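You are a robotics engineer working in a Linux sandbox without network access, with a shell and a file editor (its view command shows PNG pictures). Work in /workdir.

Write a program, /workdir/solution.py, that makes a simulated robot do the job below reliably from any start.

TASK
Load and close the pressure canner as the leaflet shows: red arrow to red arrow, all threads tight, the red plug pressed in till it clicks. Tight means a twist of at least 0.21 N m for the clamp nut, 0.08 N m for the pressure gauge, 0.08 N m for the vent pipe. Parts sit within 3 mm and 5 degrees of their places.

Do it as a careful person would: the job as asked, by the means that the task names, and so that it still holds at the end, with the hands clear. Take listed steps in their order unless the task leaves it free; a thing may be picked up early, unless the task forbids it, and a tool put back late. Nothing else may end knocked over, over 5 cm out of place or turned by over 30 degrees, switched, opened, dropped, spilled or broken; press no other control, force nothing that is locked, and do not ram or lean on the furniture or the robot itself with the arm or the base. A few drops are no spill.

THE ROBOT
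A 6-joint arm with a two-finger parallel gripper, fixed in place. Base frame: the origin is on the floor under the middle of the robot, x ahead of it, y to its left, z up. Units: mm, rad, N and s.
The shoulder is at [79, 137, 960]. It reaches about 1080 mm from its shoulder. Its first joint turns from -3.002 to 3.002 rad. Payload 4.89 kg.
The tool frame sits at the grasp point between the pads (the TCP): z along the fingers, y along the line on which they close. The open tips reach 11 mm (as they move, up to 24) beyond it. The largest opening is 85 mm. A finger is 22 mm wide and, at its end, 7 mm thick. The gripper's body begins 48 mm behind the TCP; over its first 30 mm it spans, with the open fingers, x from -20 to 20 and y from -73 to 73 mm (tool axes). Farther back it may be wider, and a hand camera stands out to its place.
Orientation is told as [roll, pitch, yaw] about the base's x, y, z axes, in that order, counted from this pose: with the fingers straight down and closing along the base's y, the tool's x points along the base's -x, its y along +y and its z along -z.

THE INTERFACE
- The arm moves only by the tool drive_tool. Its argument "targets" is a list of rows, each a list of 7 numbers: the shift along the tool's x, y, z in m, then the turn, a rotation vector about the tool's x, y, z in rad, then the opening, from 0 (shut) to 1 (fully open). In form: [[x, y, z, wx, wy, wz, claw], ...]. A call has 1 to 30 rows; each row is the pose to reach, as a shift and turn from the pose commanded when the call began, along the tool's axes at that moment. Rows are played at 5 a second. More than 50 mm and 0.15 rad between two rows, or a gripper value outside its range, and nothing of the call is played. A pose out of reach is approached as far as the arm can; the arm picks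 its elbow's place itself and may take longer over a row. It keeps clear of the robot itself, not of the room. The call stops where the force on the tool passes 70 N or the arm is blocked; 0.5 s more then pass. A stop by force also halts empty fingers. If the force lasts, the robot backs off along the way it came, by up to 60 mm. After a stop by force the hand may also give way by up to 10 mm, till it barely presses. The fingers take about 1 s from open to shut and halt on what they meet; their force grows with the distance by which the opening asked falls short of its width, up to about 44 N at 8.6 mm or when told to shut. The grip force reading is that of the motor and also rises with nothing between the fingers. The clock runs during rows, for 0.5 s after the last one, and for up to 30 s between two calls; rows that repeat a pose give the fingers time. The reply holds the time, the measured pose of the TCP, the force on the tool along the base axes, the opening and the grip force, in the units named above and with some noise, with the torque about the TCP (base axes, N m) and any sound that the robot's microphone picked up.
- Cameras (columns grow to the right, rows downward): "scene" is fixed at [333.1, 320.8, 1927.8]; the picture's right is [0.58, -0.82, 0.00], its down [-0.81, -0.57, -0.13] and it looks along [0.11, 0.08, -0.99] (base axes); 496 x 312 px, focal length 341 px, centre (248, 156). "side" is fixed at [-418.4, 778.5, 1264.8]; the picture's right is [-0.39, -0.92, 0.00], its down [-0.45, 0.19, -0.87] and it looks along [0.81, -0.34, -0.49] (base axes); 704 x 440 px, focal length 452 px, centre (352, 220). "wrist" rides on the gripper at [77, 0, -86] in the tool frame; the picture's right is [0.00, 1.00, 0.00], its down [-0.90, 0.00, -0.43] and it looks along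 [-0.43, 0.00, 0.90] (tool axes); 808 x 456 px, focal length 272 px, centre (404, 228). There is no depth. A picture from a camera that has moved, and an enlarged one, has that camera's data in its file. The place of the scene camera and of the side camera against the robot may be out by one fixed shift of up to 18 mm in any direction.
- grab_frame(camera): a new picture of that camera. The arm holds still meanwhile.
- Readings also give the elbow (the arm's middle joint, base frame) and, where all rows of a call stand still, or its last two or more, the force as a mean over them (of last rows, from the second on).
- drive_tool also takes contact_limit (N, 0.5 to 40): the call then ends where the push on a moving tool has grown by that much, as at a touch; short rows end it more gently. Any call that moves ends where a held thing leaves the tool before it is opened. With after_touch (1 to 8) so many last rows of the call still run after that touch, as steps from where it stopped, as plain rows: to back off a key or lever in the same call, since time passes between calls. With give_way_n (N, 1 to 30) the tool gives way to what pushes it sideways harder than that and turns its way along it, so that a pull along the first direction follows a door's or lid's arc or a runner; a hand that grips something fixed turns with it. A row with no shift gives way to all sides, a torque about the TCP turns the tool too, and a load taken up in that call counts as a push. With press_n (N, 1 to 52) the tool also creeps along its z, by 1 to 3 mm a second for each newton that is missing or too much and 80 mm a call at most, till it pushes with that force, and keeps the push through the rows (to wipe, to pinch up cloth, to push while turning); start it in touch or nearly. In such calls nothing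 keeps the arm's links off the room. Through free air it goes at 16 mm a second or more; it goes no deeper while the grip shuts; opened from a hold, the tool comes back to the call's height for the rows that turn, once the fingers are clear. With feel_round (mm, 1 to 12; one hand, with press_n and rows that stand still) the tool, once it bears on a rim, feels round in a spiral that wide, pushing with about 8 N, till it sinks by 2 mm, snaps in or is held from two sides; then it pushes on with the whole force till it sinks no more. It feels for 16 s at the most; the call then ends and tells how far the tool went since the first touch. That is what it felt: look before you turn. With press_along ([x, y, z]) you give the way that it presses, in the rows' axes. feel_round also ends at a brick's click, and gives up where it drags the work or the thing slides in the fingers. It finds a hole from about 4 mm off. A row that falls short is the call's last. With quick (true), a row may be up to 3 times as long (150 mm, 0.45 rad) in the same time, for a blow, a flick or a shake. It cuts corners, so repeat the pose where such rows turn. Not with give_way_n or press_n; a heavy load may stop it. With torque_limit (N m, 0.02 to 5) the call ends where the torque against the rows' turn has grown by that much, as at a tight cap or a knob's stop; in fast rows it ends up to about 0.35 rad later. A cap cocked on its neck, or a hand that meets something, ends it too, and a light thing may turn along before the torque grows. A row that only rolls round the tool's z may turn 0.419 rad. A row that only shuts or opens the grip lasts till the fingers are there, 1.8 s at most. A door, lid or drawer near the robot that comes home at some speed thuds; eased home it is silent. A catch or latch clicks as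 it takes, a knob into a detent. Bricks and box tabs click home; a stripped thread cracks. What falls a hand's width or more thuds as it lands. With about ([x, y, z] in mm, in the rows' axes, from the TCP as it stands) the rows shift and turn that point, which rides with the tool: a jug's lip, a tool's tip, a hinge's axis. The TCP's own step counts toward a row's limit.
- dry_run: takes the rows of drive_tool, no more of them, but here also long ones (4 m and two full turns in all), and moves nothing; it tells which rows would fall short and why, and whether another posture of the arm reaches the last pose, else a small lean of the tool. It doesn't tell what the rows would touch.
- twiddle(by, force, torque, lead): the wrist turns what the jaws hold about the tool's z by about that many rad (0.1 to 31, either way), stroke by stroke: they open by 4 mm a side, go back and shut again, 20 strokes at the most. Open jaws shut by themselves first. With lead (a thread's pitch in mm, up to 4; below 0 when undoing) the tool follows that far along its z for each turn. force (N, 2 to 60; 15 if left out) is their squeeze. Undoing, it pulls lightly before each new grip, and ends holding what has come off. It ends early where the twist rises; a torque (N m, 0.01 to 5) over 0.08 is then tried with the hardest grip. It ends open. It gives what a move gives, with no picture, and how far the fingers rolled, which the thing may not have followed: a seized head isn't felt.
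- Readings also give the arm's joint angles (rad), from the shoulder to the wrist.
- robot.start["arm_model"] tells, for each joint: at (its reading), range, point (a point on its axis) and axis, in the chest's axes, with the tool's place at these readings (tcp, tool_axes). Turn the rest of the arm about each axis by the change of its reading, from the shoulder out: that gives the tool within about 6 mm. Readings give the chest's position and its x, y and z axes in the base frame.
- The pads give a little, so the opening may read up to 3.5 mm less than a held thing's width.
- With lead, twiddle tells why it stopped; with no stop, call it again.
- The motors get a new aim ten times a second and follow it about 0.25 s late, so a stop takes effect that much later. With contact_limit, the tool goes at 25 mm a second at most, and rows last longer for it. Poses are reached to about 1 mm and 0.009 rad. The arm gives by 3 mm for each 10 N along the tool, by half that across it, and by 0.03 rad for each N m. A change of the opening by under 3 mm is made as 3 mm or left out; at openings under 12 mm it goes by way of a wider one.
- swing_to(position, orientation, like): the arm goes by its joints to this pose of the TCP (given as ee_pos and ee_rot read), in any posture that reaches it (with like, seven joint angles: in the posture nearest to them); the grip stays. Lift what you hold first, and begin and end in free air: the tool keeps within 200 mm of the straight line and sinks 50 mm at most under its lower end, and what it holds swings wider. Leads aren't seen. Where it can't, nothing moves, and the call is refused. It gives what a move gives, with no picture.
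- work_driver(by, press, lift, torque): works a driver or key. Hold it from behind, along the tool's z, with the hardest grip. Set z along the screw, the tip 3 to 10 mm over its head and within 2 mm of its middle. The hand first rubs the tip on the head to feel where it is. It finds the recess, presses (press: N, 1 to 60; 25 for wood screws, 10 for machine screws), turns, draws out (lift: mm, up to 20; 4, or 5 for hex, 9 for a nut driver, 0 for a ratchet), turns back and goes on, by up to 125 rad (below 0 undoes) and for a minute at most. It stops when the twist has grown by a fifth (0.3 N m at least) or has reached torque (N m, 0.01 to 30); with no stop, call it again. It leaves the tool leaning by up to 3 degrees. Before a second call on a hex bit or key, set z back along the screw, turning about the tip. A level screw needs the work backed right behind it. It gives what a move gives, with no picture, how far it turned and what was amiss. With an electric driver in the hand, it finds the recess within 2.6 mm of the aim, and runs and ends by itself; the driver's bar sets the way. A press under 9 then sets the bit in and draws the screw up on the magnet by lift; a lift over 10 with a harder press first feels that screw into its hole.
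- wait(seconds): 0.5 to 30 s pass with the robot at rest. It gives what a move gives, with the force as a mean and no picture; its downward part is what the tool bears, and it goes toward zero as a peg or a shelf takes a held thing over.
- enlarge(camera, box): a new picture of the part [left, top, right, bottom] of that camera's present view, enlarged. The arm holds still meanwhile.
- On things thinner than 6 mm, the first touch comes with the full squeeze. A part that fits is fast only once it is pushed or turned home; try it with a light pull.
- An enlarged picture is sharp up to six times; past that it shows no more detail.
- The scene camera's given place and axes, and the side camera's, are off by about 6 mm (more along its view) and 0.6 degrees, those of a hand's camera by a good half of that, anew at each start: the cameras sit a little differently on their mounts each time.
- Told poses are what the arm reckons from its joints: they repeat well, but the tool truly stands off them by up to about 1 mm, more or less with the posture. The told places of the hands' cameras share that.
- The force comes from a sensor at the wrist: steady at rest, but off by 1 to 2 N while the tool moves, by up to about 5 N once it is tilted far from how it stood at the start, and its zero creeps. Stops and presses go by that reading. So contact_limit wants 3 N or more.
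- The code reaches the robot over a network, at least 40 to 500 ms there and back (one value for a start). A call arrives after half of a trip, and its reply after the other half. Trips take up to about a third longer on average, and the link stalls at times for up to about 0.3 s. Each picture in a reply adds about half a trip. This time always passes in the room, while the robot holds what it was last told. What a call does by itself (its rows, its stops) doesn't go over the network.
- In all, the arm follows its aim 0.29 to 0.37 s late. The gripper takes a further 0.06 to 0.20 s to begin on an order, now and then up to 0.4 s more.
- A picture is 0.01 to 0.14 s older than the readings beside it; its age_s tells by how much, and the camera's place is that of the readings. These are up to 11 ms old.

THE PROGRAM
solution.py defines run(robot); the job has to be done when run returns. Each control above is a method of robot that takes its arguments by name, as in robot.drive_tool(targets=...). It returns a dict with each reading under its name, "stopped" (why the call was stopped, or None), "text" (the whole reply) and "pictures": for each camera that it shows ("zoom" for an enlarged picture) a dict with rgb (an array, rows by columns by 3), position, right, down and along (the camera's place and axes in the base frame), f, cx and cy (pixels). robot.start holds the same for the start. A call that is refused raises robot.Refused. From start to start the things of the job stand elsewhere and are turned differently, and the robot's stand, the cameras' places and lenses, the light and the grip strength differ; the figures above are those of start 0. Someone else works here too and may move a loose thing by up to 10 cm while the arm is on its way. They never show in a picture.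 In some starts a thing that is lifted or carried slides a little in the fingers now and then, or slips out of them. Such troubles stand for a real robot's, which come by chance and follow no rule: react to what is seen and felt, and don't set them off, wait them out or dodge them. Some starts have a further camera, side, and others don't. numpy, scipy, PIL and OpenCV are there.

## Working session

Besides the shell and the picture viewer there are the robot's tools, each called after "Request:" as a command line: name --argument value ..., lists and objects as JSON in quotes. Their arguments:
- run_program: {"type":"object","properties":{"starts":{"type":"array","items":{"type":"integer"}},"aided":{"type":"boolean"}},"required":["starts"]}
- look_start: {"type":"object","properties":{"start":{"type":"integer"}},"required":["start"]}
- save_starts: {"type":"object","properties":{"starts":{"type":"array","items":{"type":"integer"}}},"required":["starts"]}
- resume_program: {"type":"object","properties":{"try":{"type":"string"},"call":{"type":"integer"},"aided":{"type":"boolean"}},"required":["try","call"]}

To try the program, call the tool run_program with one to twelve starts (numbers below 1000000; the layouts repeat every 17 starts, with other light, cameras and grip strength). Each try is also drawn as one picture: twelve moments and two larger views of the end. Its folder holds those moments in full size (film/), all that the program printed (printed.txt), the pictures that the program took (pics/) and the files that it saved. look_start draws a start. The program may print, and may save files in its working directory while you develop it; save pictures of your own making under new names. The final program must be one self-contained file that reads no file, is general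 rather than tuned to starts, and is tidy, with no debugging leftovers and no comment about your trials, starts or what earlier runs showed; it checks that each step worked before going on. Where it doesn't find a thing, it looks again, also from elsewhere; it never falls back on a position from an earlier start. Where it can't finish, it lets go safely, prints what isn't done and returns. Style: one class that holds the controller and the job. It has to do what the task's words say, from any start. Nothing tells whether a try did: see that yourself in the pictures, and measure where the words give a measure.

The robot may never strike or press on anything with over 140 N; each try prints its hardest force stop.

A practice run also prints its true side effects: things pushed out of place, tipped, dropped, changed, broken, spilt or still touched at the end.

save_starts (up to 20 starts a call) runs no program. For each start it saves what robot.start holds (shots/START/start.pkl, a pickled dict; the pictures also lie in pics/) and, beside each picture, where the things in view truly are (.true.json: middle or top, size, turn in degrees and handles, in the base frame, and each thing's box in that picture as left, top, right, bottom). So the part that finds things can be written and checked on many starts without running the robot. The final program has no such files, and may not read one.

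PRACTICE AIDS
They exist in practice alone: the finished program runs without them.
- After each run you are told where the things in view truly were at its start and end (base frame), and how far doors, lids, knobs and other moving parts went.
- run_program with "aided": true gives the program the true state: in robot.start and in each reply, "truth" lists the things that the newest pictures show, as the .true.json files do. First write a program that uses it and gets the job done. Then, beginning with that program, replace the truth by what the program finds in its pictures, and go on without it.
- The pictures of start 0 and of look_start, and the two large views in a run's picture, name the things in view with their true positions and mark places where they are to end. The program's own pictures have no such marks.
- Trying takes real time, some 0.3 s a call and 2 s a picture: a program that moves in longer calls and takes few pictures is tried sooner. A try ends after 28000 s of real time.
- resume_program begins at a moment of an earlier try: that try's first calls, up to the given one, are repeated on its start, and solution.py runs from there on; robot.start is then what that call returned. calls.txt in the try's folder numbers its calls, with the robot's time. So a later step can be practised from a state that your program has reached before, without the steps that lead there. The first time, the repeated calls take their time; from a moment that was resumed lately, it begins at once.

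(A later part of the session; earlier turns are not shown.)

View /workdir/start0/pics/000_side.png

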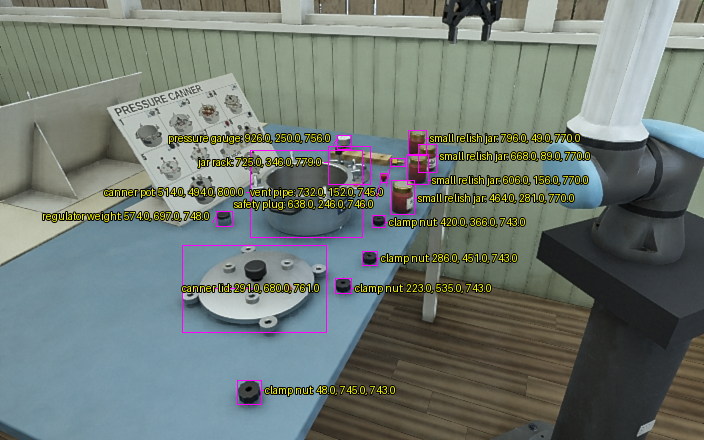

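```bash
cd /workdir && ls && wc -l src/* && cat build.py && cat src/0_head* src/a_geometry* src/b_shapes*
```

```text
build.py
cal.pkl
dev.py
dims.py
dims2.py
dims3.py
e0.txt
e1.py
e1.txt
e2.py
e3.py
e4.py
e_new.txt
e_old.txt
leaf.py
lg.sh
lib.py
lib2.py
load.py
m.py
mont.py
motion.py
pics
runs
samples.npy
shots
snap.py
solution.py
src
src_old
start0
sub.py
t10.py
t7.py
t8.py
t9.py
t_bias.py
t_c.py
t_cal.py
t_col.py
t_crop.py
t_det.py
t_eval.py
t_g.py
t_one.py
t_plan.py
t_prof.py
t_samples.py
t_stat.py
t_stop.py
t_tone.py
t_tone2.py
t_under.py
t_x.py
tri.py
truths.py
tw.py
v
vw.py
x_drop.py
x_dry.py
x_nuts.py
x_snap.py
x_strip.py
   11 src/0_head.py
   75 src/a_geometry.py
  101 src/b_shapes.py
  129 src/c_parts.py
  162 src/d_vision.py
  210 src/e_detect.py
  186 src/f_arm.py
  271 src/g_eyes.py
  409 src/h_job.py
 1554 total
# usage: build.py [dev [extra.py]]   -> solution.py
import glob,sys
s=''.join(open(f).read() for f in sorted(glob.glob('/workdir/src/*.py')))
if len(sys.argv)>1:
    s+='\nKEEP = True\n'+open('/workdir/dev.py').read()+''.join(open(f).read() for f in sys.argv[2:])
open('/workdir/solution.py','w').write(s); compile(s,'solution.py','exec')
"""Loads and closes a pressure canner with one arm, guided by the wrist camera and the force sensor.

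Every part has a small model of its edges and colours. The models are fitted to pictures to find the parts, to see
how they sit in the fingers and to check them in their places. Lengths are in mm, angles in rad. A frame is a 4 x 4
pose. A step that goes wrong raises RuntimeError and is tried again from a fresh look.
"""
import cv2
import numpy as np
from scipy.spatial import ConvexHull
from scipy.spatial.transform import Rotation

UP = np.array([0.0, 0.0, 1.0])
TOOL_DOWN = np.diag([-1.0, 1.0, -1.0])


# ---------------------------------------------------------------- geometry

def unit(v):
    v = np.asarray(v, float)
    return v / np.maximum(np.linalg.norm(v, axis=-1, keepdims=True), 1e-9)


def dot(a, b):
    return np.sum(a * b, axis=-1)


def wrap(angle, period=2 * np.pi):
    return (angle + period / 2) % period - period / 2


def polar(radius, angle, z=0.0):
    return np.stack(np.broadcast_arrays(radius * np.cos(angle), radius * np.sin(angle), z), -1)


def turn(vector):
    return Rotation.from_rotvec(vector).as_matrix()


def turn_of(axes):
    return Rotation.from_matrix(axes).as_rotvec()


def turn_between(a, b):
    """The shortest turn that takes the direction a to b."""
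    normal = np.cross(a, b)
    return turn(unit(normal) * np.arctan2(np.linalg.norm(normal), a @ b))


def pose(position=(0, 0, 0), axes=np.eye(3)):
    frame = np.eye(4)
    frame[:3, :3], frame[:3, 3] = axes, position
    return frame


def inverse(frame):
    return np.linalg.inv(frame)


def apply(frame, points):
    return np.asarray(points, float) @ frame[:3, :3].T + frame[:3, 3]


def shifted(frame, shift):
    return pose(frame[:3, 3] + shift, frame[:3, :3])


def spun(frame, angle):
    return frame @ pose(axes=turn(angle * UP))


def tilt_of(frame):
    return np.arccos(np.clip(frame[2, 2], -1, 1))


def yaw_of(frame):
    return np.arctan2(frame[1, 0], frame[0, 0])


def gap(a, b):
    """The level distance between two frames."""
    return np.linalg.norm(a[:2, 3] - b[:2, 3])


def ramp(x, low, high):
    return np.clip((x - low) / (high - low), 0, 1)


# ---------------------------------------------------------------- shapes of the parts
# A shape is a set of tables in the part's own frame (origin under its middle, z up):
#   edges   point, tangent, the normals of the two faces that meet there, radius of rounding
#   skin    point, normal, colour class
#   blocks  upright cylinders (x, y, bottom, top, radius) that hide things and stand in the way

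TABLE, LIGHT, CREAM, DARK, GREY, RED, BRASS, GOLD, WOOD, STEEL = range(10)


def table(*columns):
    """Columns side by side; single values and single vectors are repeated in every row."""
    columns = [np.atleast_2d(np.asarray(c, float)) for c in columns]
    rows = max(len(c) for c in columns)
    return np.hstack([np.broadcast_to(c, (rows, c.shape[1])) for c in columns])


def angles(count):
    return (np.arange(count) + 0.5) * 2 * np.pi / count


def circle(radius, z, at=(0, 0, 0), where=None):
    """A circle drawn on an upward face."""
    a = angles(int(np.clip(radius * 2, 12, 96))) if where is None else where
    return {"edges": table(polar(radius, a, z) + at, polar(1, a + np.pi / 2), UP, UP, 0)}


def lines(*corners, normals=(UP, UP), count=5):
    """Straight edges from corner to corner."""
    corners, along = np.array(corners, float), (np.arange(count)[:, None] + 0.5) / count
    return {"edges": np.vstack([table(a + along * (b - a), unit(b - a), *normals, 0)
                                for a, b in zip(corners, corners[1:])])}


def paint(colour, radius, z, at=(0, 0, 0), count=12, normal=UP):
    """A ring of points of one colour on a level face."""
    return {"skin": table(polar(radius, angles(count), z) + at, normal, colour)}


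def drum(radius, bottom, top, colour=None, at=(0, 0, 0), rounding=(0, 0), lobes=0.0):
    """An upright cylinder with rounded ends, or with ten lobes of the given height."""
    a = angles(60 if lobes else int(np.clip(radius * 2, 12, 96)))
    reach = radius - lobes * np.cos(10 * a)
    tangent = unit(polar(reach, a + np.pi / 2) + polar(10 * lobes * np.sin(10 * a), a))
    out = np.cross(tangent, UP)
    edges = [table(polar(reach - r, a, z - side * r) + at, tangent, out, side * UP, r)
             for z, side, r in ((bottom, -1, rounding[0]), (top, 1, rounding[1]))]
    levels = np.linspace(bottom + rounding[0], top - rounding[1], 7)[1:-1]
    if not lobes:
        edges += [table(polar(0, 0, levels) + at, UP, polar(1, q), polar(1, q + np.pi / 2), radius) for q in angles(4)]
    shape = {"edges": np.vstack(edges), **block(radius - lobes, bottom + rounding[0], top - rounding[1], at)}
    if colour is not None:
        a = angles(12)
        shape["skin"] = np.vstack([table(polar(radius, a, z) + at, polar(1, a), colour) for z in levels[[0, -1]]])
    return shape


def prism(corners, bottom, top, colour):
    """An upright prism over a polygon whose corners run anticlockwise."""
    corners = np.array(corners, float)
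    sides = np.roll(corners, -1, 0) - corners
    outs = unit(np.cross(sides, UP))
    pieces = []
    for k, (a, side, out) in enumerate(zip(corners, sides, outs)):
        count = int(np.clip(np.linalg.norm(side) / 8, 4, 16))
        pieces += [lines(a + z * UP, a + side + z * UP, normals=(out, face), count=count)
                   for z, face in ((bottom, -UP), (top, UP))]
        pieces.append(lines(a + bottom * UP, a + top * UP, normals=(out, outs[k - 1])))
        pieces += [{"skin": table(a + side * s + UP * (bottom + h * (top - bottom)), out, colour)}
                   for s in (0.3, 0.7) for h in (0.25, 0.75)]
    return join(*pieces)


def hexagon(flats, bottom, top):
    return join(prism(polar(flats / np.sqrt(3), angles(6)), bottom, top, BRASS), block(flats / 2, bottom, top))


def block(radius, bottom, top, at=(0, 0, 0)):
    return {"blocks": table(at[0], at[1], bottom, top, radius)}


def arrow(tip, base, half, z):
    corners = np.array([[0, tip, z], [-half, base, z], [half, base, z]])
    inner = 0.5 * corners + 0.5 * corners.mean(0)
    return join(lines(*corners, corners[0]), {"skin": table(np.tile(inner, (3, 1)), UP, RED)})


def join(*pieces):
    return {key: np.vstack([np.empty((0, width))] + [p[key] for p in pieces if key in p])
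            for key, width in (("edges", 13), ("skin", 7), ("blocks", 5))}


def carried(shape, frame):
    """The edges and blocks of an upright shape, as seen from the outside of its frame."""
    edges, blocks = shape["edges"].copy(), shape["blocks"].copy()
    edges[:, :12] = (edges[:, :12].reshape(-1, 3) @ frame[:3, :3].T).reshape(-1, 12)
    edges[:, :3] += frame[:3, 3]
    blocks[:, :3] = apply(frame, blocks[:, :3])
    blocks[:, 3] += blocks[:, 2] - shape["blocks"][:, 2]
    return {"edges": edges, "blocks": blocks}
```

```bash
cd /workdir && cat src/c_parts* src/d_vision*
```

```text
STUDS = polar(119.0, angles(4))
RINGS = polar(51.9, angles(4))
BOSSES = dict(zip(("gauge", "pipe", "plug"), polar(64.0, np.radians([90, -30, 210]))))
POT_RIM, POT_FLOOR, STUD_TOP, LID_SEAT = 104.8, 6.2, 131.0, 97.8
RACK_PLATE, LUG_TOP, LID_TOP, BOSS_TOP, STEM, HOLDER_TOP = 5.0, 17.5, 23.5, 33.6, 8.0, 20.0


def pot_shape():
    rim = angles(96)
    rim = rim[(abs(wrap(rim - np.pi / 4, np.pi / 2)) > 0.14) & (abs(wrap(rim + np.pi / 2)) > 0.19)]
    tab = [(-15.8, -108, 103.3), (-15.8, -128.7, 103.3), (15.8, -128.7, 103.3), (15.8, -108, 103.3)]
    handles = [(side * x, y, 0) for side in (-1, 1) for x, y in ((112, -28), (126, -20), (126, 0), (126, 20), (112, 28))]
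    return join(circle(106, POT_RIM, where=rim), circle(95.1, POT_RIM), lines(*tab), arrow(-109.4, -128.7, 12, 103.3),
                paint(LIGHT, 100.5, POT_RIM, count=24), block(105, 0, POT_FLOOR), block(18, 95, 103, (0, -116, 0)),
                *[block(5.5, 0, POT_RIM - 0.5, at) for at in polar(100.5, angles(80))],
                *[join(drum(3.3, POT_RIM, STUD_TOP, at=at), block(14, 88, 103, at)) for at in STUDS],
                *[block(13, 62, 84, at) for at in handles])


def lid_shape():
    lugs = [join(drum(14.6, 7.8, LUG_TOP, at=at), circle(6.2, LUG_TOP, at), paint(LIGHT, 10.5, LUG_TOP, at, 4))
            for at in STUDS]
    bosses = [join(drum(12, 24, BOSS_TOP, at=at), circle(6, BOSS_TOP, at)) for at in BOSSES.values()]
    return join(drum(104.6, 6.2, 17.6), *lugs, *bosses, drum(19.5, 33, 53, rounding=(2.6, 2.6)),
                arrow(-80.5, -62.8, 10.9, 24), paint(LIGHT, 92, 21), paint(DARK, 10, 53), block(75, 17, 23))


def rack_shape():
    square = angles(4) + np.pi / 4
    spots = np.vstack([at + polar(14, square) for at in RINGS] + [polar(59.9, square), polar(75.9, square)])
    return join(circle(89, RACK_PLATE), drum(10.7, 68, 88, rounding=(2.3, 2.3)), block(88, 0, RACK_PLATE),
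                *[circle(3.8, RACK_PLATE, at) for at in spots], *[circle(31.4, 19, at, angles(24)) for at in RINGS],
                {"skin": table(spots + RACK_PLATE * UP, UP, DARK)}, paint(DARK, 4, 88, count=6),
                *[paint(LIGHT, 14, RACK_PLATE, at, 4) for at in RINGS], paint(LIGHT, 85, RACK_PLATE))


def holder_shape():
    spots = [(x, y, 20) for x in (-14, 14) for y in np.linspace(-88, 88, 9)]
    blocks = [block(11.5, 0, 20, (x, y)) for x in (-11.5, 11.5) for y in np.linspace(-85, 85, 19)]
    return join(prism([(22.5, -95, 0), (22.5, 95, 0), (-22.5, 95, 0), (-22.5, -95, 0)], 0, 20, STEEL),
                {"skin": table(spots * 2, UP, WOOD)}, *[circle(5.3, 20, (0, y, 0)) for y in (-65, 0, 65)], *blocks)


# keys:   a colour that gives the part away, a point amid that colour, and the least and greatest radius of the patch
# period: the turn about its axis after which the part looks the same (0: round)
# rests:  the tilts (degrees) at which it can lie
# grip:   the height and width of the place where the fingers take it, and the lowest height their tips may reach
# flats:  how many sides it has there on which the pads lie flat, if it is not round
PARTS = {
    "pot": dict(shape=pot_shape(), keys=[(RED, (0, -122, 103.3), 2.5, 9)], period=360, rests=[0]),
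    "lid": dict(shape=lid_shape(), keys=[(RED, (0, -69, 24), 2.5, 9)], period=360, rests=[0], grip=(43, 39, 33)),
    "rack": dict(shape=rack_shape(), keys=[(DARK, (0, 0, 80), 7, 17)], period=90, rests=[0], grip=(78, 21.5, 65)),
    "jar": dict(shape=join(circle(19.2, 70), drum(24.4, 56.2, 70, GOLD, rounding=(0, 1.8)),
                           drum(26.6, 0, 53.3, rounding=(3, 4)), paint(CREAM, 12, 70), paint(GOLD, 21.5, 70),
                           {"skin": drum(26.6, -2, 60, RED)["skin"]}),
                keys=[(CREAM, (0, 0, 70), 10, 27), (RED, (0, 0, 28), 7, 30)], period=0, rests=[0, 90],
                grip=(63, 49, 54)),
    "holder": dict(shape=holder_shape(), keys=[(WOOD, (0, 0, 15), 14, 32)], period=180, rests=[0]),
    "gauge": dict(shape=join(drum(22.1, 21.8, 42, STEEL, rounding=(1, 2.7)), circle(19.9, 42), hexagon(18.2, STEM, 21.8),
                             drum(4.6, 0, STEM), paint(LIGHT, 8, 42), paint(LIGHT, 15, 42)),
                  keys=[(LIGHT, (0, 0, 42), 6, 25), (BRASS, (0, 0, 13), 3.5, 13)], period=60, rests=[0, 53, 180],
                  grip=(32, 44.5, 20)),
    "pipe": dict(shape=join(drum(4.5, 0, STEM, BRASS), hexagon(20.6, STEM, 21.8),
                            drum(3.9, 21.8, 44, BRASS, rounding=(0, 2)), paint(BRASS, 7, 21.8, count=6)),
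                 keys=[(BRASS, (0, 0, 15), 5, 15), (GOLD, (0, 0, 15), 5, 15)], period=60, rests=[90, 65, 0],
                 grip=(15, 23, 4.5), flats=6),
    "nut": dict(shape=join(drum(14.8, 5, 17, DARK, lobes=0.6), circle(5, 17), drum(11, 0, 5), paint(GREY, 10, 17),
                           paint(GREY, 8, 0, normal=-UP)),
                keys=[(DARK, (0, 0, 12), 7, 20), (GREY, (0, 0, 12), 7, 20)], period=36, rests=[0, 180, 90],
                grip=(11, 30.5, 3.5), flats=10),
    "weight": dict(shape=join(drum(15.7, 18.5, 26, DARK, rounding=(0, 1.5)), drum(15.5, 0, 18.5, STEEL),
                              paint(GREY, 5, 26), paint(GREY, 12, 26)),
                   keys=[(DARK, (0, 0, 24), 3, 20), (GREY, (0, 0, 24), 7, 20)], period=0, rests=[0, 90, 180],
                   grip=(15, 31.5, 6)),
    "plug": dict(shape=join(drum(10.4, STEM, 21, RED, rounding=(1.4, 2.4)), drum(4.5, 0, STEM, RED), paint(RED, 5, 21),
                            paint(RED, 7.5, STEM, normal=-UP)),
                 keys=[(RED, (0, 0, 15), 5.5, 14)], period=0, rests=[0, 55, 90, 180], grip=(14.5, 21, 10)),
}


# The steps of the leaflet in their order; the nuts are taken crosswise.
# base:   the part that carries it
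# places: where its origin belongs in the base's frame
# turns:  its turns there, if they matter
# hover:  a height over its place at which it is clear of the base
# rest:   the height over its place to which it goes by itself
# twist:  the torque (N m) to which its thread is turned down; the nuts are only snugged at first
# tips:   the height on the part to which the fingertips reach while they turn it
FITTED = {name: boss + (BOSS_TOP - STEM) * UP for name, boss in BOSSES.items()}
SEATS = {
    "rack": dict(base="pot", places=[POT_FLOOR * UP], turns=np.arange(4) * np.pi / 2, hover=140, rest=0),
    "jar": dict(base="rack", places=RINGS + RACK_PLATE * UP, hover=135, rest=0),
    "lid": dict(base="pot", places=[LID_SEAT * UP], turns=[0], hover=45, rest=0),
    "nut": dict(base="pot", places=STUDS[[0, 2, 1, 3]] + (LID_SEAT + LUG_TOP) * UP, hover=27, rest=7, twist=0.13, tips=7.5),
    "pipe": dict(base="lid", places=[FITTED["pipe"]], hover=20, rest=4, twist=0.25, tips=10.5),
    "gauge": dict(base="lid", places=[FITTED["gauge"]], hover=20, rest=4, twist=0.25, tips=22),
    "plug": dict(base="lid", places=[FITTED["plug"]], hover=20, rest=1.5),
    "weight": dict(base="lid", places=[FITTED["pipe"] + 26 * UP], hover=30, rest=0),
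}
BASES = ("pot", "rack", "lid")
LOOK_ALIKES = (["nut", "weight"], ["jar", "gauge"])
PITCH = 1.25
NUT_TWISTS = (0.3, 0.48, 0.48)   # N m, round by round; about two thirds stay, well over the 0.21 that count as tight


# ---------------------------------------------------------------- the hand

FULL_OPENING = 85.0
HAND_BALLS = np.array([[77, 0, -92, 22], [45, 0, -105, 22], [0, 0, -105, 42], [0, 0, -150, 45], [0, 0, -200, 45]])


def tip_reach(opening):
    """How far the fingertips stand beyond the TCP; the fingers swing on links."""
    return 11 + np.sqrt(57.5 ** 2 - (opening / 2 - 5.5) ** 2) - 44


def finger_pieces(opening):
    """The convex pieces of both fingers, each as a cloud of points in the tool frame."""
    face = np.array([opening / 2, tip_reach(opening)])
    profiles = [(11, face + [(0, 0), (7.2, 0), (0, -38), (7.2, -38)]),
                (8, face + [(7, -3), (16, -3), (7, -42), (15, -42)]),
                (19.5, [face + (1, -42), face + (13, -42), (7, -80), (21, -80)]),
                (14, [face + (13, -42), face + (32, -48), (21, -80), (69, -85)]),
                (37, [(0, -66), (36, -66), (0, -85), (38, -85)])]
    x, across, back = (g.reshape(-1, 1) for g in np.meshgrid(np.linspace(-1, 1, 5), [0, 0.5, 1], np.linspace(0, 1, 5)))
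    weights = np.hstack([(1 - across) * (1 - back), across * (1 - back), (1 - across) * back, across * back])
    return [np.hstack([x * half, weights @ np.array(corners)]) * (1, side, 1)
            for half, corners in profiles for side in (-1, 1)]

# ---------------------------------------------------------------- pictures
# A view is a picture with its camera: "rgb", "frame" (x right, y down, z along the line of sight),
# "f", "centre", and masks: "free" (not hidden by the hand or its load), "ground" (what parts may lie on),
# "region" (within the table's outline) and "classes" (colours).

def project(view, points):
    """Pixels and depths of points."""
    local = (points - view["frame"][:3, 3]) @ view["frame"][:3, :3]
    depth = np.maximum(local[..., 2], 1.0)
    return view["centre"] + view["f"] * local[..., :2] / depth[..., None], depth


def on_level(view, pixels, z):
    """Where the rays through the pixels meet the level z."""
    slope = (np.asarray(pixels, float) - view["centre"]) / view["f"]
    rays = np.concatenate([slope, np.ones_like(slope[..., :1])], -1) @ view["frame"][:3, :3].T
    eye = view["frame"][:3, 3]
    return eye + rays * (z - eye[2]) / np.minimum(rays[..., 2:], -0.05)


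def free_pixels(view, clouds):
    """The mask of a view's pixels that none of these convex clouds of points hides."""
    hidden = np.zeros(view["rgb"].shape[:2], np.uint8)
    for cloud in clouds:
        cv2.fillConvexPoly(hidden, cv2.convexHull(np.int32(np.clip(project(view, cloud)[0], -3e4, 3e4))), 1)
    return np.float32(cv2.dilate(hidden, np.ones((5, 5))) == 0)


def sample(image, pixels):
    """The image's values at an array of pixels (rows by columns by 2); zero outside the image."""
    return cv2.remap(image, pixels.astype(np.float32), None, cv2.INTER_LINEAR)


def in_sight(view, points):
    return sample(view["free"], project(view, points)[0][None])[0] > 0.99


def unhidden(blocks, points, eye):
    """Which points have no block between them and the eye."""
    ray = (eye - points)[:, None]
    start = points[:, None, :2] - blocks[:, :2]
    rise = np.where(abs(ray[..., 2]) < 1e-6, 1e-6, ray[..., 2])
    ends = np.stack([blocks[:, 2] + 0.3 - points[:, 2:], blocks[:, 3] - 0.3 - points[:, 2:]]) / rise
    first, last = np.clip(ends.min(0), 0, 1), np.clip(ends.max(0), 0, 1)
    nearest = np.clip(-dot(start, ray[..., :2]) / (dot(ray[..., :2], ray[..., :2]) + 1e-9), first, last)
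    miss = np.linalg.norm(start + nearest[..., None] * ray[..., :2], axis=-1)
    return ~np.any((last > first) & (miss < blocks[:, 4] - 0.4), axis=1)


def outline(shape, frame, view):
    """The points and tangents of a shape's edges that show in a view."""
    eye = apply(inverse(frame), view["frame"][:3, 3])
    core, tangent, one, other, radius = np.split(shape["edges"], [3, 6, 9, 12], axis=1)
    sharp, points = radius[:, 0] == 0, core
    for _ in range(3):
        sight = unit(eye - points)
        a, b = dot(one, sight), dot(other, sight)
        points = core + radius * unit(abs(b)[:, None] * one + abs(a)[:, None] * other)
    shown = np.where(sharp, np.maximum(a, b) > 0.08, a * b < 0) & in_sight(view, apply(frame, points))
    shown[shown] = unhidden(shape["blocks"], points[shown], eye)
    return apply(frame, points[shown]), tangent[shown] @ frame[:3, :3].T


def find_edges(view, points, tangents, reach):
    """Looks across each expected edge for the picture's edge, at most reach mm away.

    Gives how far off it lies (mm), how clear it is (0 to 1) and the direction in space in which that counts."""
    pixels, depth = project(view, points)
    along = unit(project(view, points + 0.1 * tangents)[0] - pixels)
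    across = along[:, ::-1] * [1, -1]
    scale = view["f"] / depth
    step = max(0.6, reach * np.median(scale) / 9)
    offsets = np.arange(-11, 12)
    blur = round(0.6 * step, 1)
    if blur not in view["blurred"]:
        view["blurred"][blur] = cv2.GaussianBlur(view["rgb"].astype(np.float32) + 8, (0, 0), blur)
    grid = pixels[:, None] + step * offsets[:, None] * across[:, None]
    profile = sum(sample(view["blurred"][blur], grid + k * (step + 0.6) * along[:, None]) for k in (-1, 0, 1)) / 3
    change, slope = (np.linalg.norm(p[:, 2:] - p[:, :-2], axis=-1) for p in (profile ** 0.5, profile ** 1.5))
    change *= sample(view["free"], grid[:, 2:]) * sample(view["free"], grid[:, :-2]) > 0.99
    left, middle, right = change[:, :-2], change[:, 1:-1], change[:, 2:]
    clear = middle / (middle + 1.0) * (middle >= left) * (middle > right) * (left * right > 0)
    best = np.argmax(clear * np.exp(-0.5 * (offsets[2:-2] / 7) ** 2), axis=1)
    left, middle, right, clear = (x[np.arange(len(best)), best] for x in (slope, slope[:, 1:], slope[:, 2:], clear))
    offset = offsets[2:-2][best] + np.clip(0.5 * (right - left) / np.maximum(2 * middle - left - right, 1e-6), -1, 1)
    lean = dot(across, pixels - view["centre"]) / view["f"]
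    direction = np.column_stack([across, -lean]) @ view["frame"][:3, :3].T
    return offset * step / scale, ramp(clear, 0.15, 0.6), direction


def fit(shape, frame, views, doubt, reaches=(5, 3, 2, 1.2, 0.8), axes=np.eye(3), mount_doubt=1e-6):
    """Moves a shape till its edges lie on those of the views.

    doubt: how far the given frame may be out, along and about the axes (mm, rad). With mount_doubt the views'
    cameras are corrected too, all by one shift and turn. Gives the frame, the share of the edges that were
    found in place, and the cameras' correction."""
    middle = shape["edges"][:, :3].mean(0)
    stiffness = 1 / np.concatenate([doubt, np.broadcast_to(mount_doubt, 6)]) ** 2
    total, mount, support = np.zeros(12), np.eye(4), 0.0
    for reach in reaches:
        rows, misses, weights, grains = [], [], [], []
        centre = apply(frame, middle)
        for view in views:
            view = dict(view, frame=view["frame"] @ mount)
            points, tangents = outline(shape, frame, view)
            if len(points) < 8:
                continue
            miss, weight, way = find_edges(view, points, tangents, reach)
            eye, camera = view["frame"][:3, 3], view["frame"][:3, :3]
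            rows.append(np.hstack([way @ axes, np.cross(points - centre, way) @ axes,
                                   -way @ camera, -np.cross(points - eye, way) @ camera]))
            misses.append(miss)
            weights.append(weight)
            grains.append(project(view, points)[1] / view["f"])
        if not rows:
            return frame, 0.0, mount
        rows, misses, weights, grains = (np.concatenate(x) for x in (rows, misses, weights, grains))
        noise = np.maximum(0.3 * reach, 0.6 * grains)
        change = np.zeros(12)
        for _ in range(5):
            trust = weights / (1 + ((misses - rows @ change) / noise) ** 2) ** 2 / (1.5 * noise) ** 2
            change = np.linalg.solve(rows.T @ (trust[:, None] * rows) + np.diag(stiffness),
                                     rows.T @ (trust * misses) - stiffness * total)
        total += change
        rotation = turn(axes @ change[3:6])
        frame = pose(centre + axes @ change[:3] - rotation @ centre, rotation) @ frame
        mount = mount @ pose(change[6:9], turn(change[9:]))
        support = np.mean(weights * (abs(misses - rows @ change) < 0.3 + grains))
    return frame, support, mount


def best_fit_of(results):
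    return max(results, key=lambda result: result[1])


def fit_turns(shape, period, frame, *details, **options):
    """The best fit() from several first turns, since lobes, corners and studs are found only from close by."""
    spins = (0, -0.06, 0.06) if period > 60 else np.radians(np.arange(3 if period else 1) * period / 3)
    return best_fit_of(fit(shape, spun(frame, spin), *details, **options) for spin in spins)


def fit_shifts(shape, frame, *details):
    """The best fit() from several first places, since the two edges of a rim are easily taken for each other."""
    shifts = [0 * UP, *polar(7, angles(6)), *polar(14, angles(12))]
    return best_fit_of(fit(shape, shifted(frame, shift), *details) for shift in shifts)


def fit_pot_and_camera(frame, close, far):
    """The pot's frame, its support and the camera's correction, from close views all round it and some far ones.

    Each close view alone puts the pot elsewhere; the shift of the camera that reconciles them is the first guess."""
    shape, doubt, reaches = PARTS["pot"]["shape"], [6, 6, 6, 1e-4, 1e-4, 0.1], (8, 6, 4, 3, 2, 1.2, 0.8)
    places = [fit_shifts(shape, frame, [view], doubt, reaches)[0][:3, 3] - frame[:3, 3] for view in close]
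    rows = [np.hstack([np.eye(3), -view["frame"][:3, :3]]) for view in close]
    shifts = np.linalg.lstsq(np.vstack([*rows, 0.2 * np.eye(6)]), np.concatenate([*places, np.zeros(6)]), rcond=None)[0]
    first = pose(shifts[3:])
    views = [dict(view, frame=view["frame"] @ first) for view in close + far]
    frame, support, mount = fit_turns(shape, 360, shifted(frame, shifts[:3]), views, doubt, (*reaches, 0.8),
                                      mount_doubt=[4] * 3 + [0.01] * 3)
    return frame, support, first @ mount
```

```bash
cd /workdir && cat src/e_detect*
```

```text
TABLE_BLUE = np.array([0.48, 0.576, 0.636])


def balanced(rgb, table_colour):
    """The picture as it would be if the table had its nominal colour. The cameras compress bright tones."""
    def light(tone):
        return tone ** 2 / (1 - 0.85 * tone ** 2)

    white = float(max(255, table_colour.max() / 0.745))
    blurred = cv2.GaussianBlur(np.float32(rgb) / white, (0, 0), 0.7)
    scene = light(blurred) * np.float32(light(TABLE_BLUE) / light(table_colour / white))
    return np.sqrt(scene / (1 + 0.85 * scene))


def colour_classes(rgb, table_colour):
    """For each pixel, how well it fits each colour class."""
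    red, green, blue = cv2.split(1.25 * balanced(rgb, table_colour))
    bright = (red + green + blue) / 3
    warm, ruddy = (red - blue) / (red + blue + 0.03), (red - green) / (red + green + 0.03)
    yellow = (0.55 * warm - ruddy) * ramp(warm, 0.03, 0.1)
    plain = ramp(warm, 0.14, 0.07)
    grey, black = plain * ramp(warm, -0.11, -0.06), plain * ramp(bright, 0.35, 0.25)
    return np.stack([ramp(warm, -0.05, -0.1) * ramp(bright, 0.2, 0.35),
                     grey * ramp(bright, 0.48, 0.64),
                     ramp(warm, -0.07, -0.02) * ramp(warm, 0.19, 0.13) * ramp(bright, 0.48, 0.64),
                     np.maximum(black, grey * ramp(bright, 0.7, 0.55)),
                     np.maximum(black, grey * ramp(bright, 0.85, 0.7)),
                     ramp(ruddy, 0.08, 0.18) * ramp(yellow, 0.04, -0.02),
                     ramp(yellow, 0.05, 0.08),
                     ramp(yellow, 0.015, 0.05),
                     ramp(warm, 0.08, 0.14) * ramp(warm, 0.38, 0.3) * ramp(ruddy, 0.14, 0.1) * ramp(bright, 0.4, 0.6),
                     ramp(warm, 0.3, 0.15)], dtype=np.float16)


def table_colour_of(rgb, known=None):
    """The median colour of the table top, if the picture shows enough of it. At first sight it is the bluest area."""
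    pixels = cv2.blur(rgb, (3, 3)).reshape(-1, 3)[::7] + 1.0
    lit = pixels[pixels[:, 2] > 60]
    if known is None:
        known = np.median(lit[np.argsort(lit[:, 0] / lit[:, 2])[:len(pixels) // 8]], axis=0)
    red, green, blue = (lit / known).T
    bluish = lit[(blue > 0.88 * red) & (blue > 0.92 * green)]
    return np.median(bluish, axis=0) if len(bluish) > 0.08 * len(pixels) else known


def table_region(classes):
    """The part of a picture that the table top spans, with whatever stands on it."""
    blue = cv2.morphologyEx(np.uint8(classes[TABLE] > 0.7), cv2.MORPH_OPEN, np.ones((9, 9)))
    _, labels, stats, _ = cv2.connectedComponentsWithStats(blue)
    areas = stats[:, cv2.CC_STAT_AREA] * (np.arange(len(stats)) > 0)
    points = cv2.findNonZero(np.uint8(areas > max(0.05 * areas.max(), 1))[labels])
    region = np.zeros_like(blue)
    if points is not None:
        cv2.fillConvexPoly(region, cv2.convexHull(points), 1)
    return region


def patches(view, colour, level, least, most):
    """Pixels amid patches of a colour whose inscribed radius (mm, at that level) lies between least and most."""
    mask = cv2.morphologyEx(np.uint8(view["classes"][colour] * view["free"] > 0.5), cv2.MORPH_CLOSE, np.ones((3, 3)))
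    count, labels, stats, _ = cv2.connectedComponentsWithStats(1 - mask)
    grain = (view["frame"][2, 3] - level) / view["f"]
    mask |= np.uint8(stats[:, cv2.CC_STAT_AREA] * grain ** 2 < 200)[labels]
    depth = cv2.distanceTransform(mask, cv2.DIST_L2, 5)
    rows, columns = np.nonzero((depth >= cv2.dilate(depth, np.ones((5, 5))) - 0.3) & (depth > 1.5) & (view["region"] > 0))
    pixels = np.column_stack([columns, rows])
    points = on_level(view, pixels, level)
    radii = depth[rows, columns] * project(view, points)[1] / view["f"]
    kept = []
    for k in np.argsort(-radii):
        if least < radii[k] < most and all(np.linalg.norm(points[k] - points[j]) > max(9, least) for j in kept):
            kept.append(k)
    return pixels[kept]


def hull_points(shape):
    """Points that span a shape."""
    if "hull" not in shape:
        rims = [polar(radius, angles(12), z) + (x, y, 0) for x, y, *levels, radius in shape["blocks"] for z in levels]
        points = np.vstack([shape["edges"][:, :3], *rims])
        shape["hull"] = points[ConvexHull(points).vertices]
    return shape["hull"]


def span(kind, frame):
    return apply(frame, hull_points(PARTS[kind]["shape"]))


def middle_of(kind, frame):
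    return apply(frame, hull_points(PARTS[kind]["shape"])[:, 2].max() / 2 * UP)


def colour_match(kind, frame, view, slack):
    """How well a part's colours, and the bare ground round it, match the view; with the best frame within slack."""
    shape = PARTS[kind]["shape"]
    eye = apply(inverse(frame), view["frame"][:3, 3])
    points, normals, colours = np.split(shape["skin"], [3, 6], axis=1)
    facing = dot(unit(eye - points), normals)
    shown = (facing > 0.15) & unhidden(shape["blocks"][:12], points, eye)
    points = apply(frame, points[shown])
    if len(points) < 6:
        return 0.0, frame
    pixels, depth = project(view, points)
    grain = depth.mean() / view["f"]
    rim, ways = project(view, span(kind, frame))[0], polar(1, angles(16))[:, :2]
    around = rim[np.argmax(rim @ ways.T, axis=0)] + ways * (3.5 / grain + 1)
    steps = np.arange(-slack, slack + 1, 2)
    shifts = np.stack(np.meshgrid(steps, steps), -1).reshape(-1, 2) / grain

    def look_up(places):
        places = np.rint(shifts[:, None] + places).astype(int)
        height, width = view["free"].shape
        row, column = np.clip(places[..., 1], 0, height - 1), np.clip(places[..., 0], 0, width - 1)
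        return row, column, view["free"][row, column] * (row == places[..., 1]) * (column == places[..., 0])

    row, column, free = look_up(pixels)
    colours = colours[shown, 0].astype(int)
    weight = facing[shown] * np.where(colours == STEEL, 0.2, 1.0)
    inside = (view["classes"][colours, row, column] * free + 0.4 * (1 - free)) @ weight / weight.sum()
    row, column, free = look_up(around)
    bare = np.maximum(view["ground"][row, column], 0.8 * view["classes"][WOOD, row, column] * (kind in BOSSES))
    outside = np.mean(bare * free + 0.6 * (1 - free), axis=1)
    score = inside ** 2 * (0.3 + 0.7 * outside) - 1e-3 * np.linalg.norm(shifts, axis=1) * grain
    best = np.argmax(score)
    ends = on_level(view, [pixels.mean(0), pixels.mean(0) + shifts[best]], points[:, 2].mean())
    return score[best], shifted(frame, ends[1] - ends[0])


def resting_frames(kind, tilt):
    """The ways in which a part can lie at the origin with that tilt (degrees)."""
    part = PARTS[kind]
    if tilt not in part:
        headings = angles(24) if tilt % 180 else np.radians(np.arange(0, part["period"] * (part["period"] > 60) + 1, 6))
        frames = [pose(axes=turn(heading * UP) @ turn([0, np.radians(tilt), 0])) for heading in headings]
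        part[tilt] = [shifted(frame, -span(kind, frame)[:, 2].min() * UP) for frame in frames]
    return part[tilt]


def guesses(kind, view, level, near=None):
    """Frames in which a part that rests on that level would explain a patch of its colour: (score, frame)."""
    part = PARTS[kind]
    for colour, key, least, most in part["keys"]:
        for pixel in patches(view, colour, level + key[2], least, most):
            if near is not None and np.linalg.norm((on_level(view, pixel, level + key[2]) - near)[:2]) > 130:
                continue
            for tilt, lift in [(tilt, 0) for tilt in part["rests"]] + [(0, HOLDER_TOP - STEM)] * (kind in BOSSES):
                frames = resting_frames(kind, tilt)
                spot = on_level(view, pixel, level + lift + apply(frames[0], key)[2])
                frames = [shifted(frame, spot - apply(frame, key)) for frame in frames]
                if tilt % 180 and max(colour_match(kind, frame, view, 6)[0] for frame in frames[::6]) < 0.13:
                    continue
                matches = sorted((colour_match(kind, frame, view, 6) for frame in frames), key=lambda match: -match[0])
                yield from (match for match in matches[:4 if tilt % 180 else 1] if match[0] > 0.22)


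def fit_part(kind, frame, views, level=4.0, height=1.0, reaches=(6, 4, 2.5, 1.5, 1)):
    """The frame and support of a part at rest; an upright one stays upright."""
    lean = 1e-4 if abs(frame[2, 2]) > 0.995 else 0.12
    doubt = [level, level, height, lean, lean, 0.2]
    return fit_turns(PARTS[kind]["shape"], PARTS[kind]["period"], frame, views, doubt, reaches)[:2]


def rate(kind, frame, views):
    """Fits a guess to the nearest views that show it. Gives its score and the fitted frame."""
    middle = middle_of(kind, frame)
    views = [view for view in views if in_sight(view, middle[None])[0]]
    views = sorted(views, key=lambda view: np.linalg.norm(view["frame"][:3, 3] - middle) / view["f"])[:3]
    if not views:
        return 0.0, frame
    frame, support = fit_part(kind, frame, views, height=1.5)
    colours = sorted(colour_match(kind, frame, view, 0)[0] for view in views)
    usual = abs(np.degrees(tilt_of(frame)) - PARTS[kind]["rests"][0]) < 12
    return np.mean(colours[-2:]) * support * (1 if usual else 0.85), frame


def look_alikes(kind):
    return next((group for group in LOOK_ALIKES if kind in group), [kind])


def overlap(one, other):
    """Whether two things would fill the same room."""
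    for a, b in ((one, other), (other, one)):
        middle = apply(inverse(a["frame"]), middle_of(b["kind"], b["frame"]))
        x, y, _, top, radius = PARTS[a["kind"]]["shape"]["blocks"].T
        lodged = a["kind"] == "holder" and b["kind"] in BOSSES
        if not lodged and np.any((np.hypot(middle[0] - x, middle[1] - y) < radius + 6) & (middle[2] > -12)
                                 & (middle[2] < top.max() + 12)):
            return True
    return False


def detect(views, kinds, level, near=None):
    """The things of these kinds that the views show on that level, the clearest first."""
    found = []
    for kind in kinds:
        tried = []
        ranked = sorted((guess for view in views for guess in guesses(kind, view, level, near)), key=lambda g: -g[0])
        for _, frame in ranked:
            fresh = all(np.linalg.norm((frame - old)[:3, 3]) > 6 or frame[:3, 2] @ old[:3, 2] < 0.93 for old in tried)
            if fresh and sum(gap(frame, old) < 45 for old in tried) < 18 and len(tried) < 48:
                tried.append(frame)
                score, frame = rate(kind, frame, views)
                found.append({"kind": kind, "frame": frame, "score": score})
    kept = []
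    for thing in sorted(found, key=lambda thing: -thing["score"]):
        if thing["score"] > 0.2 and not any(overlap(thing, other) for other in kept):
            kept.append(thing)
    return kept
```

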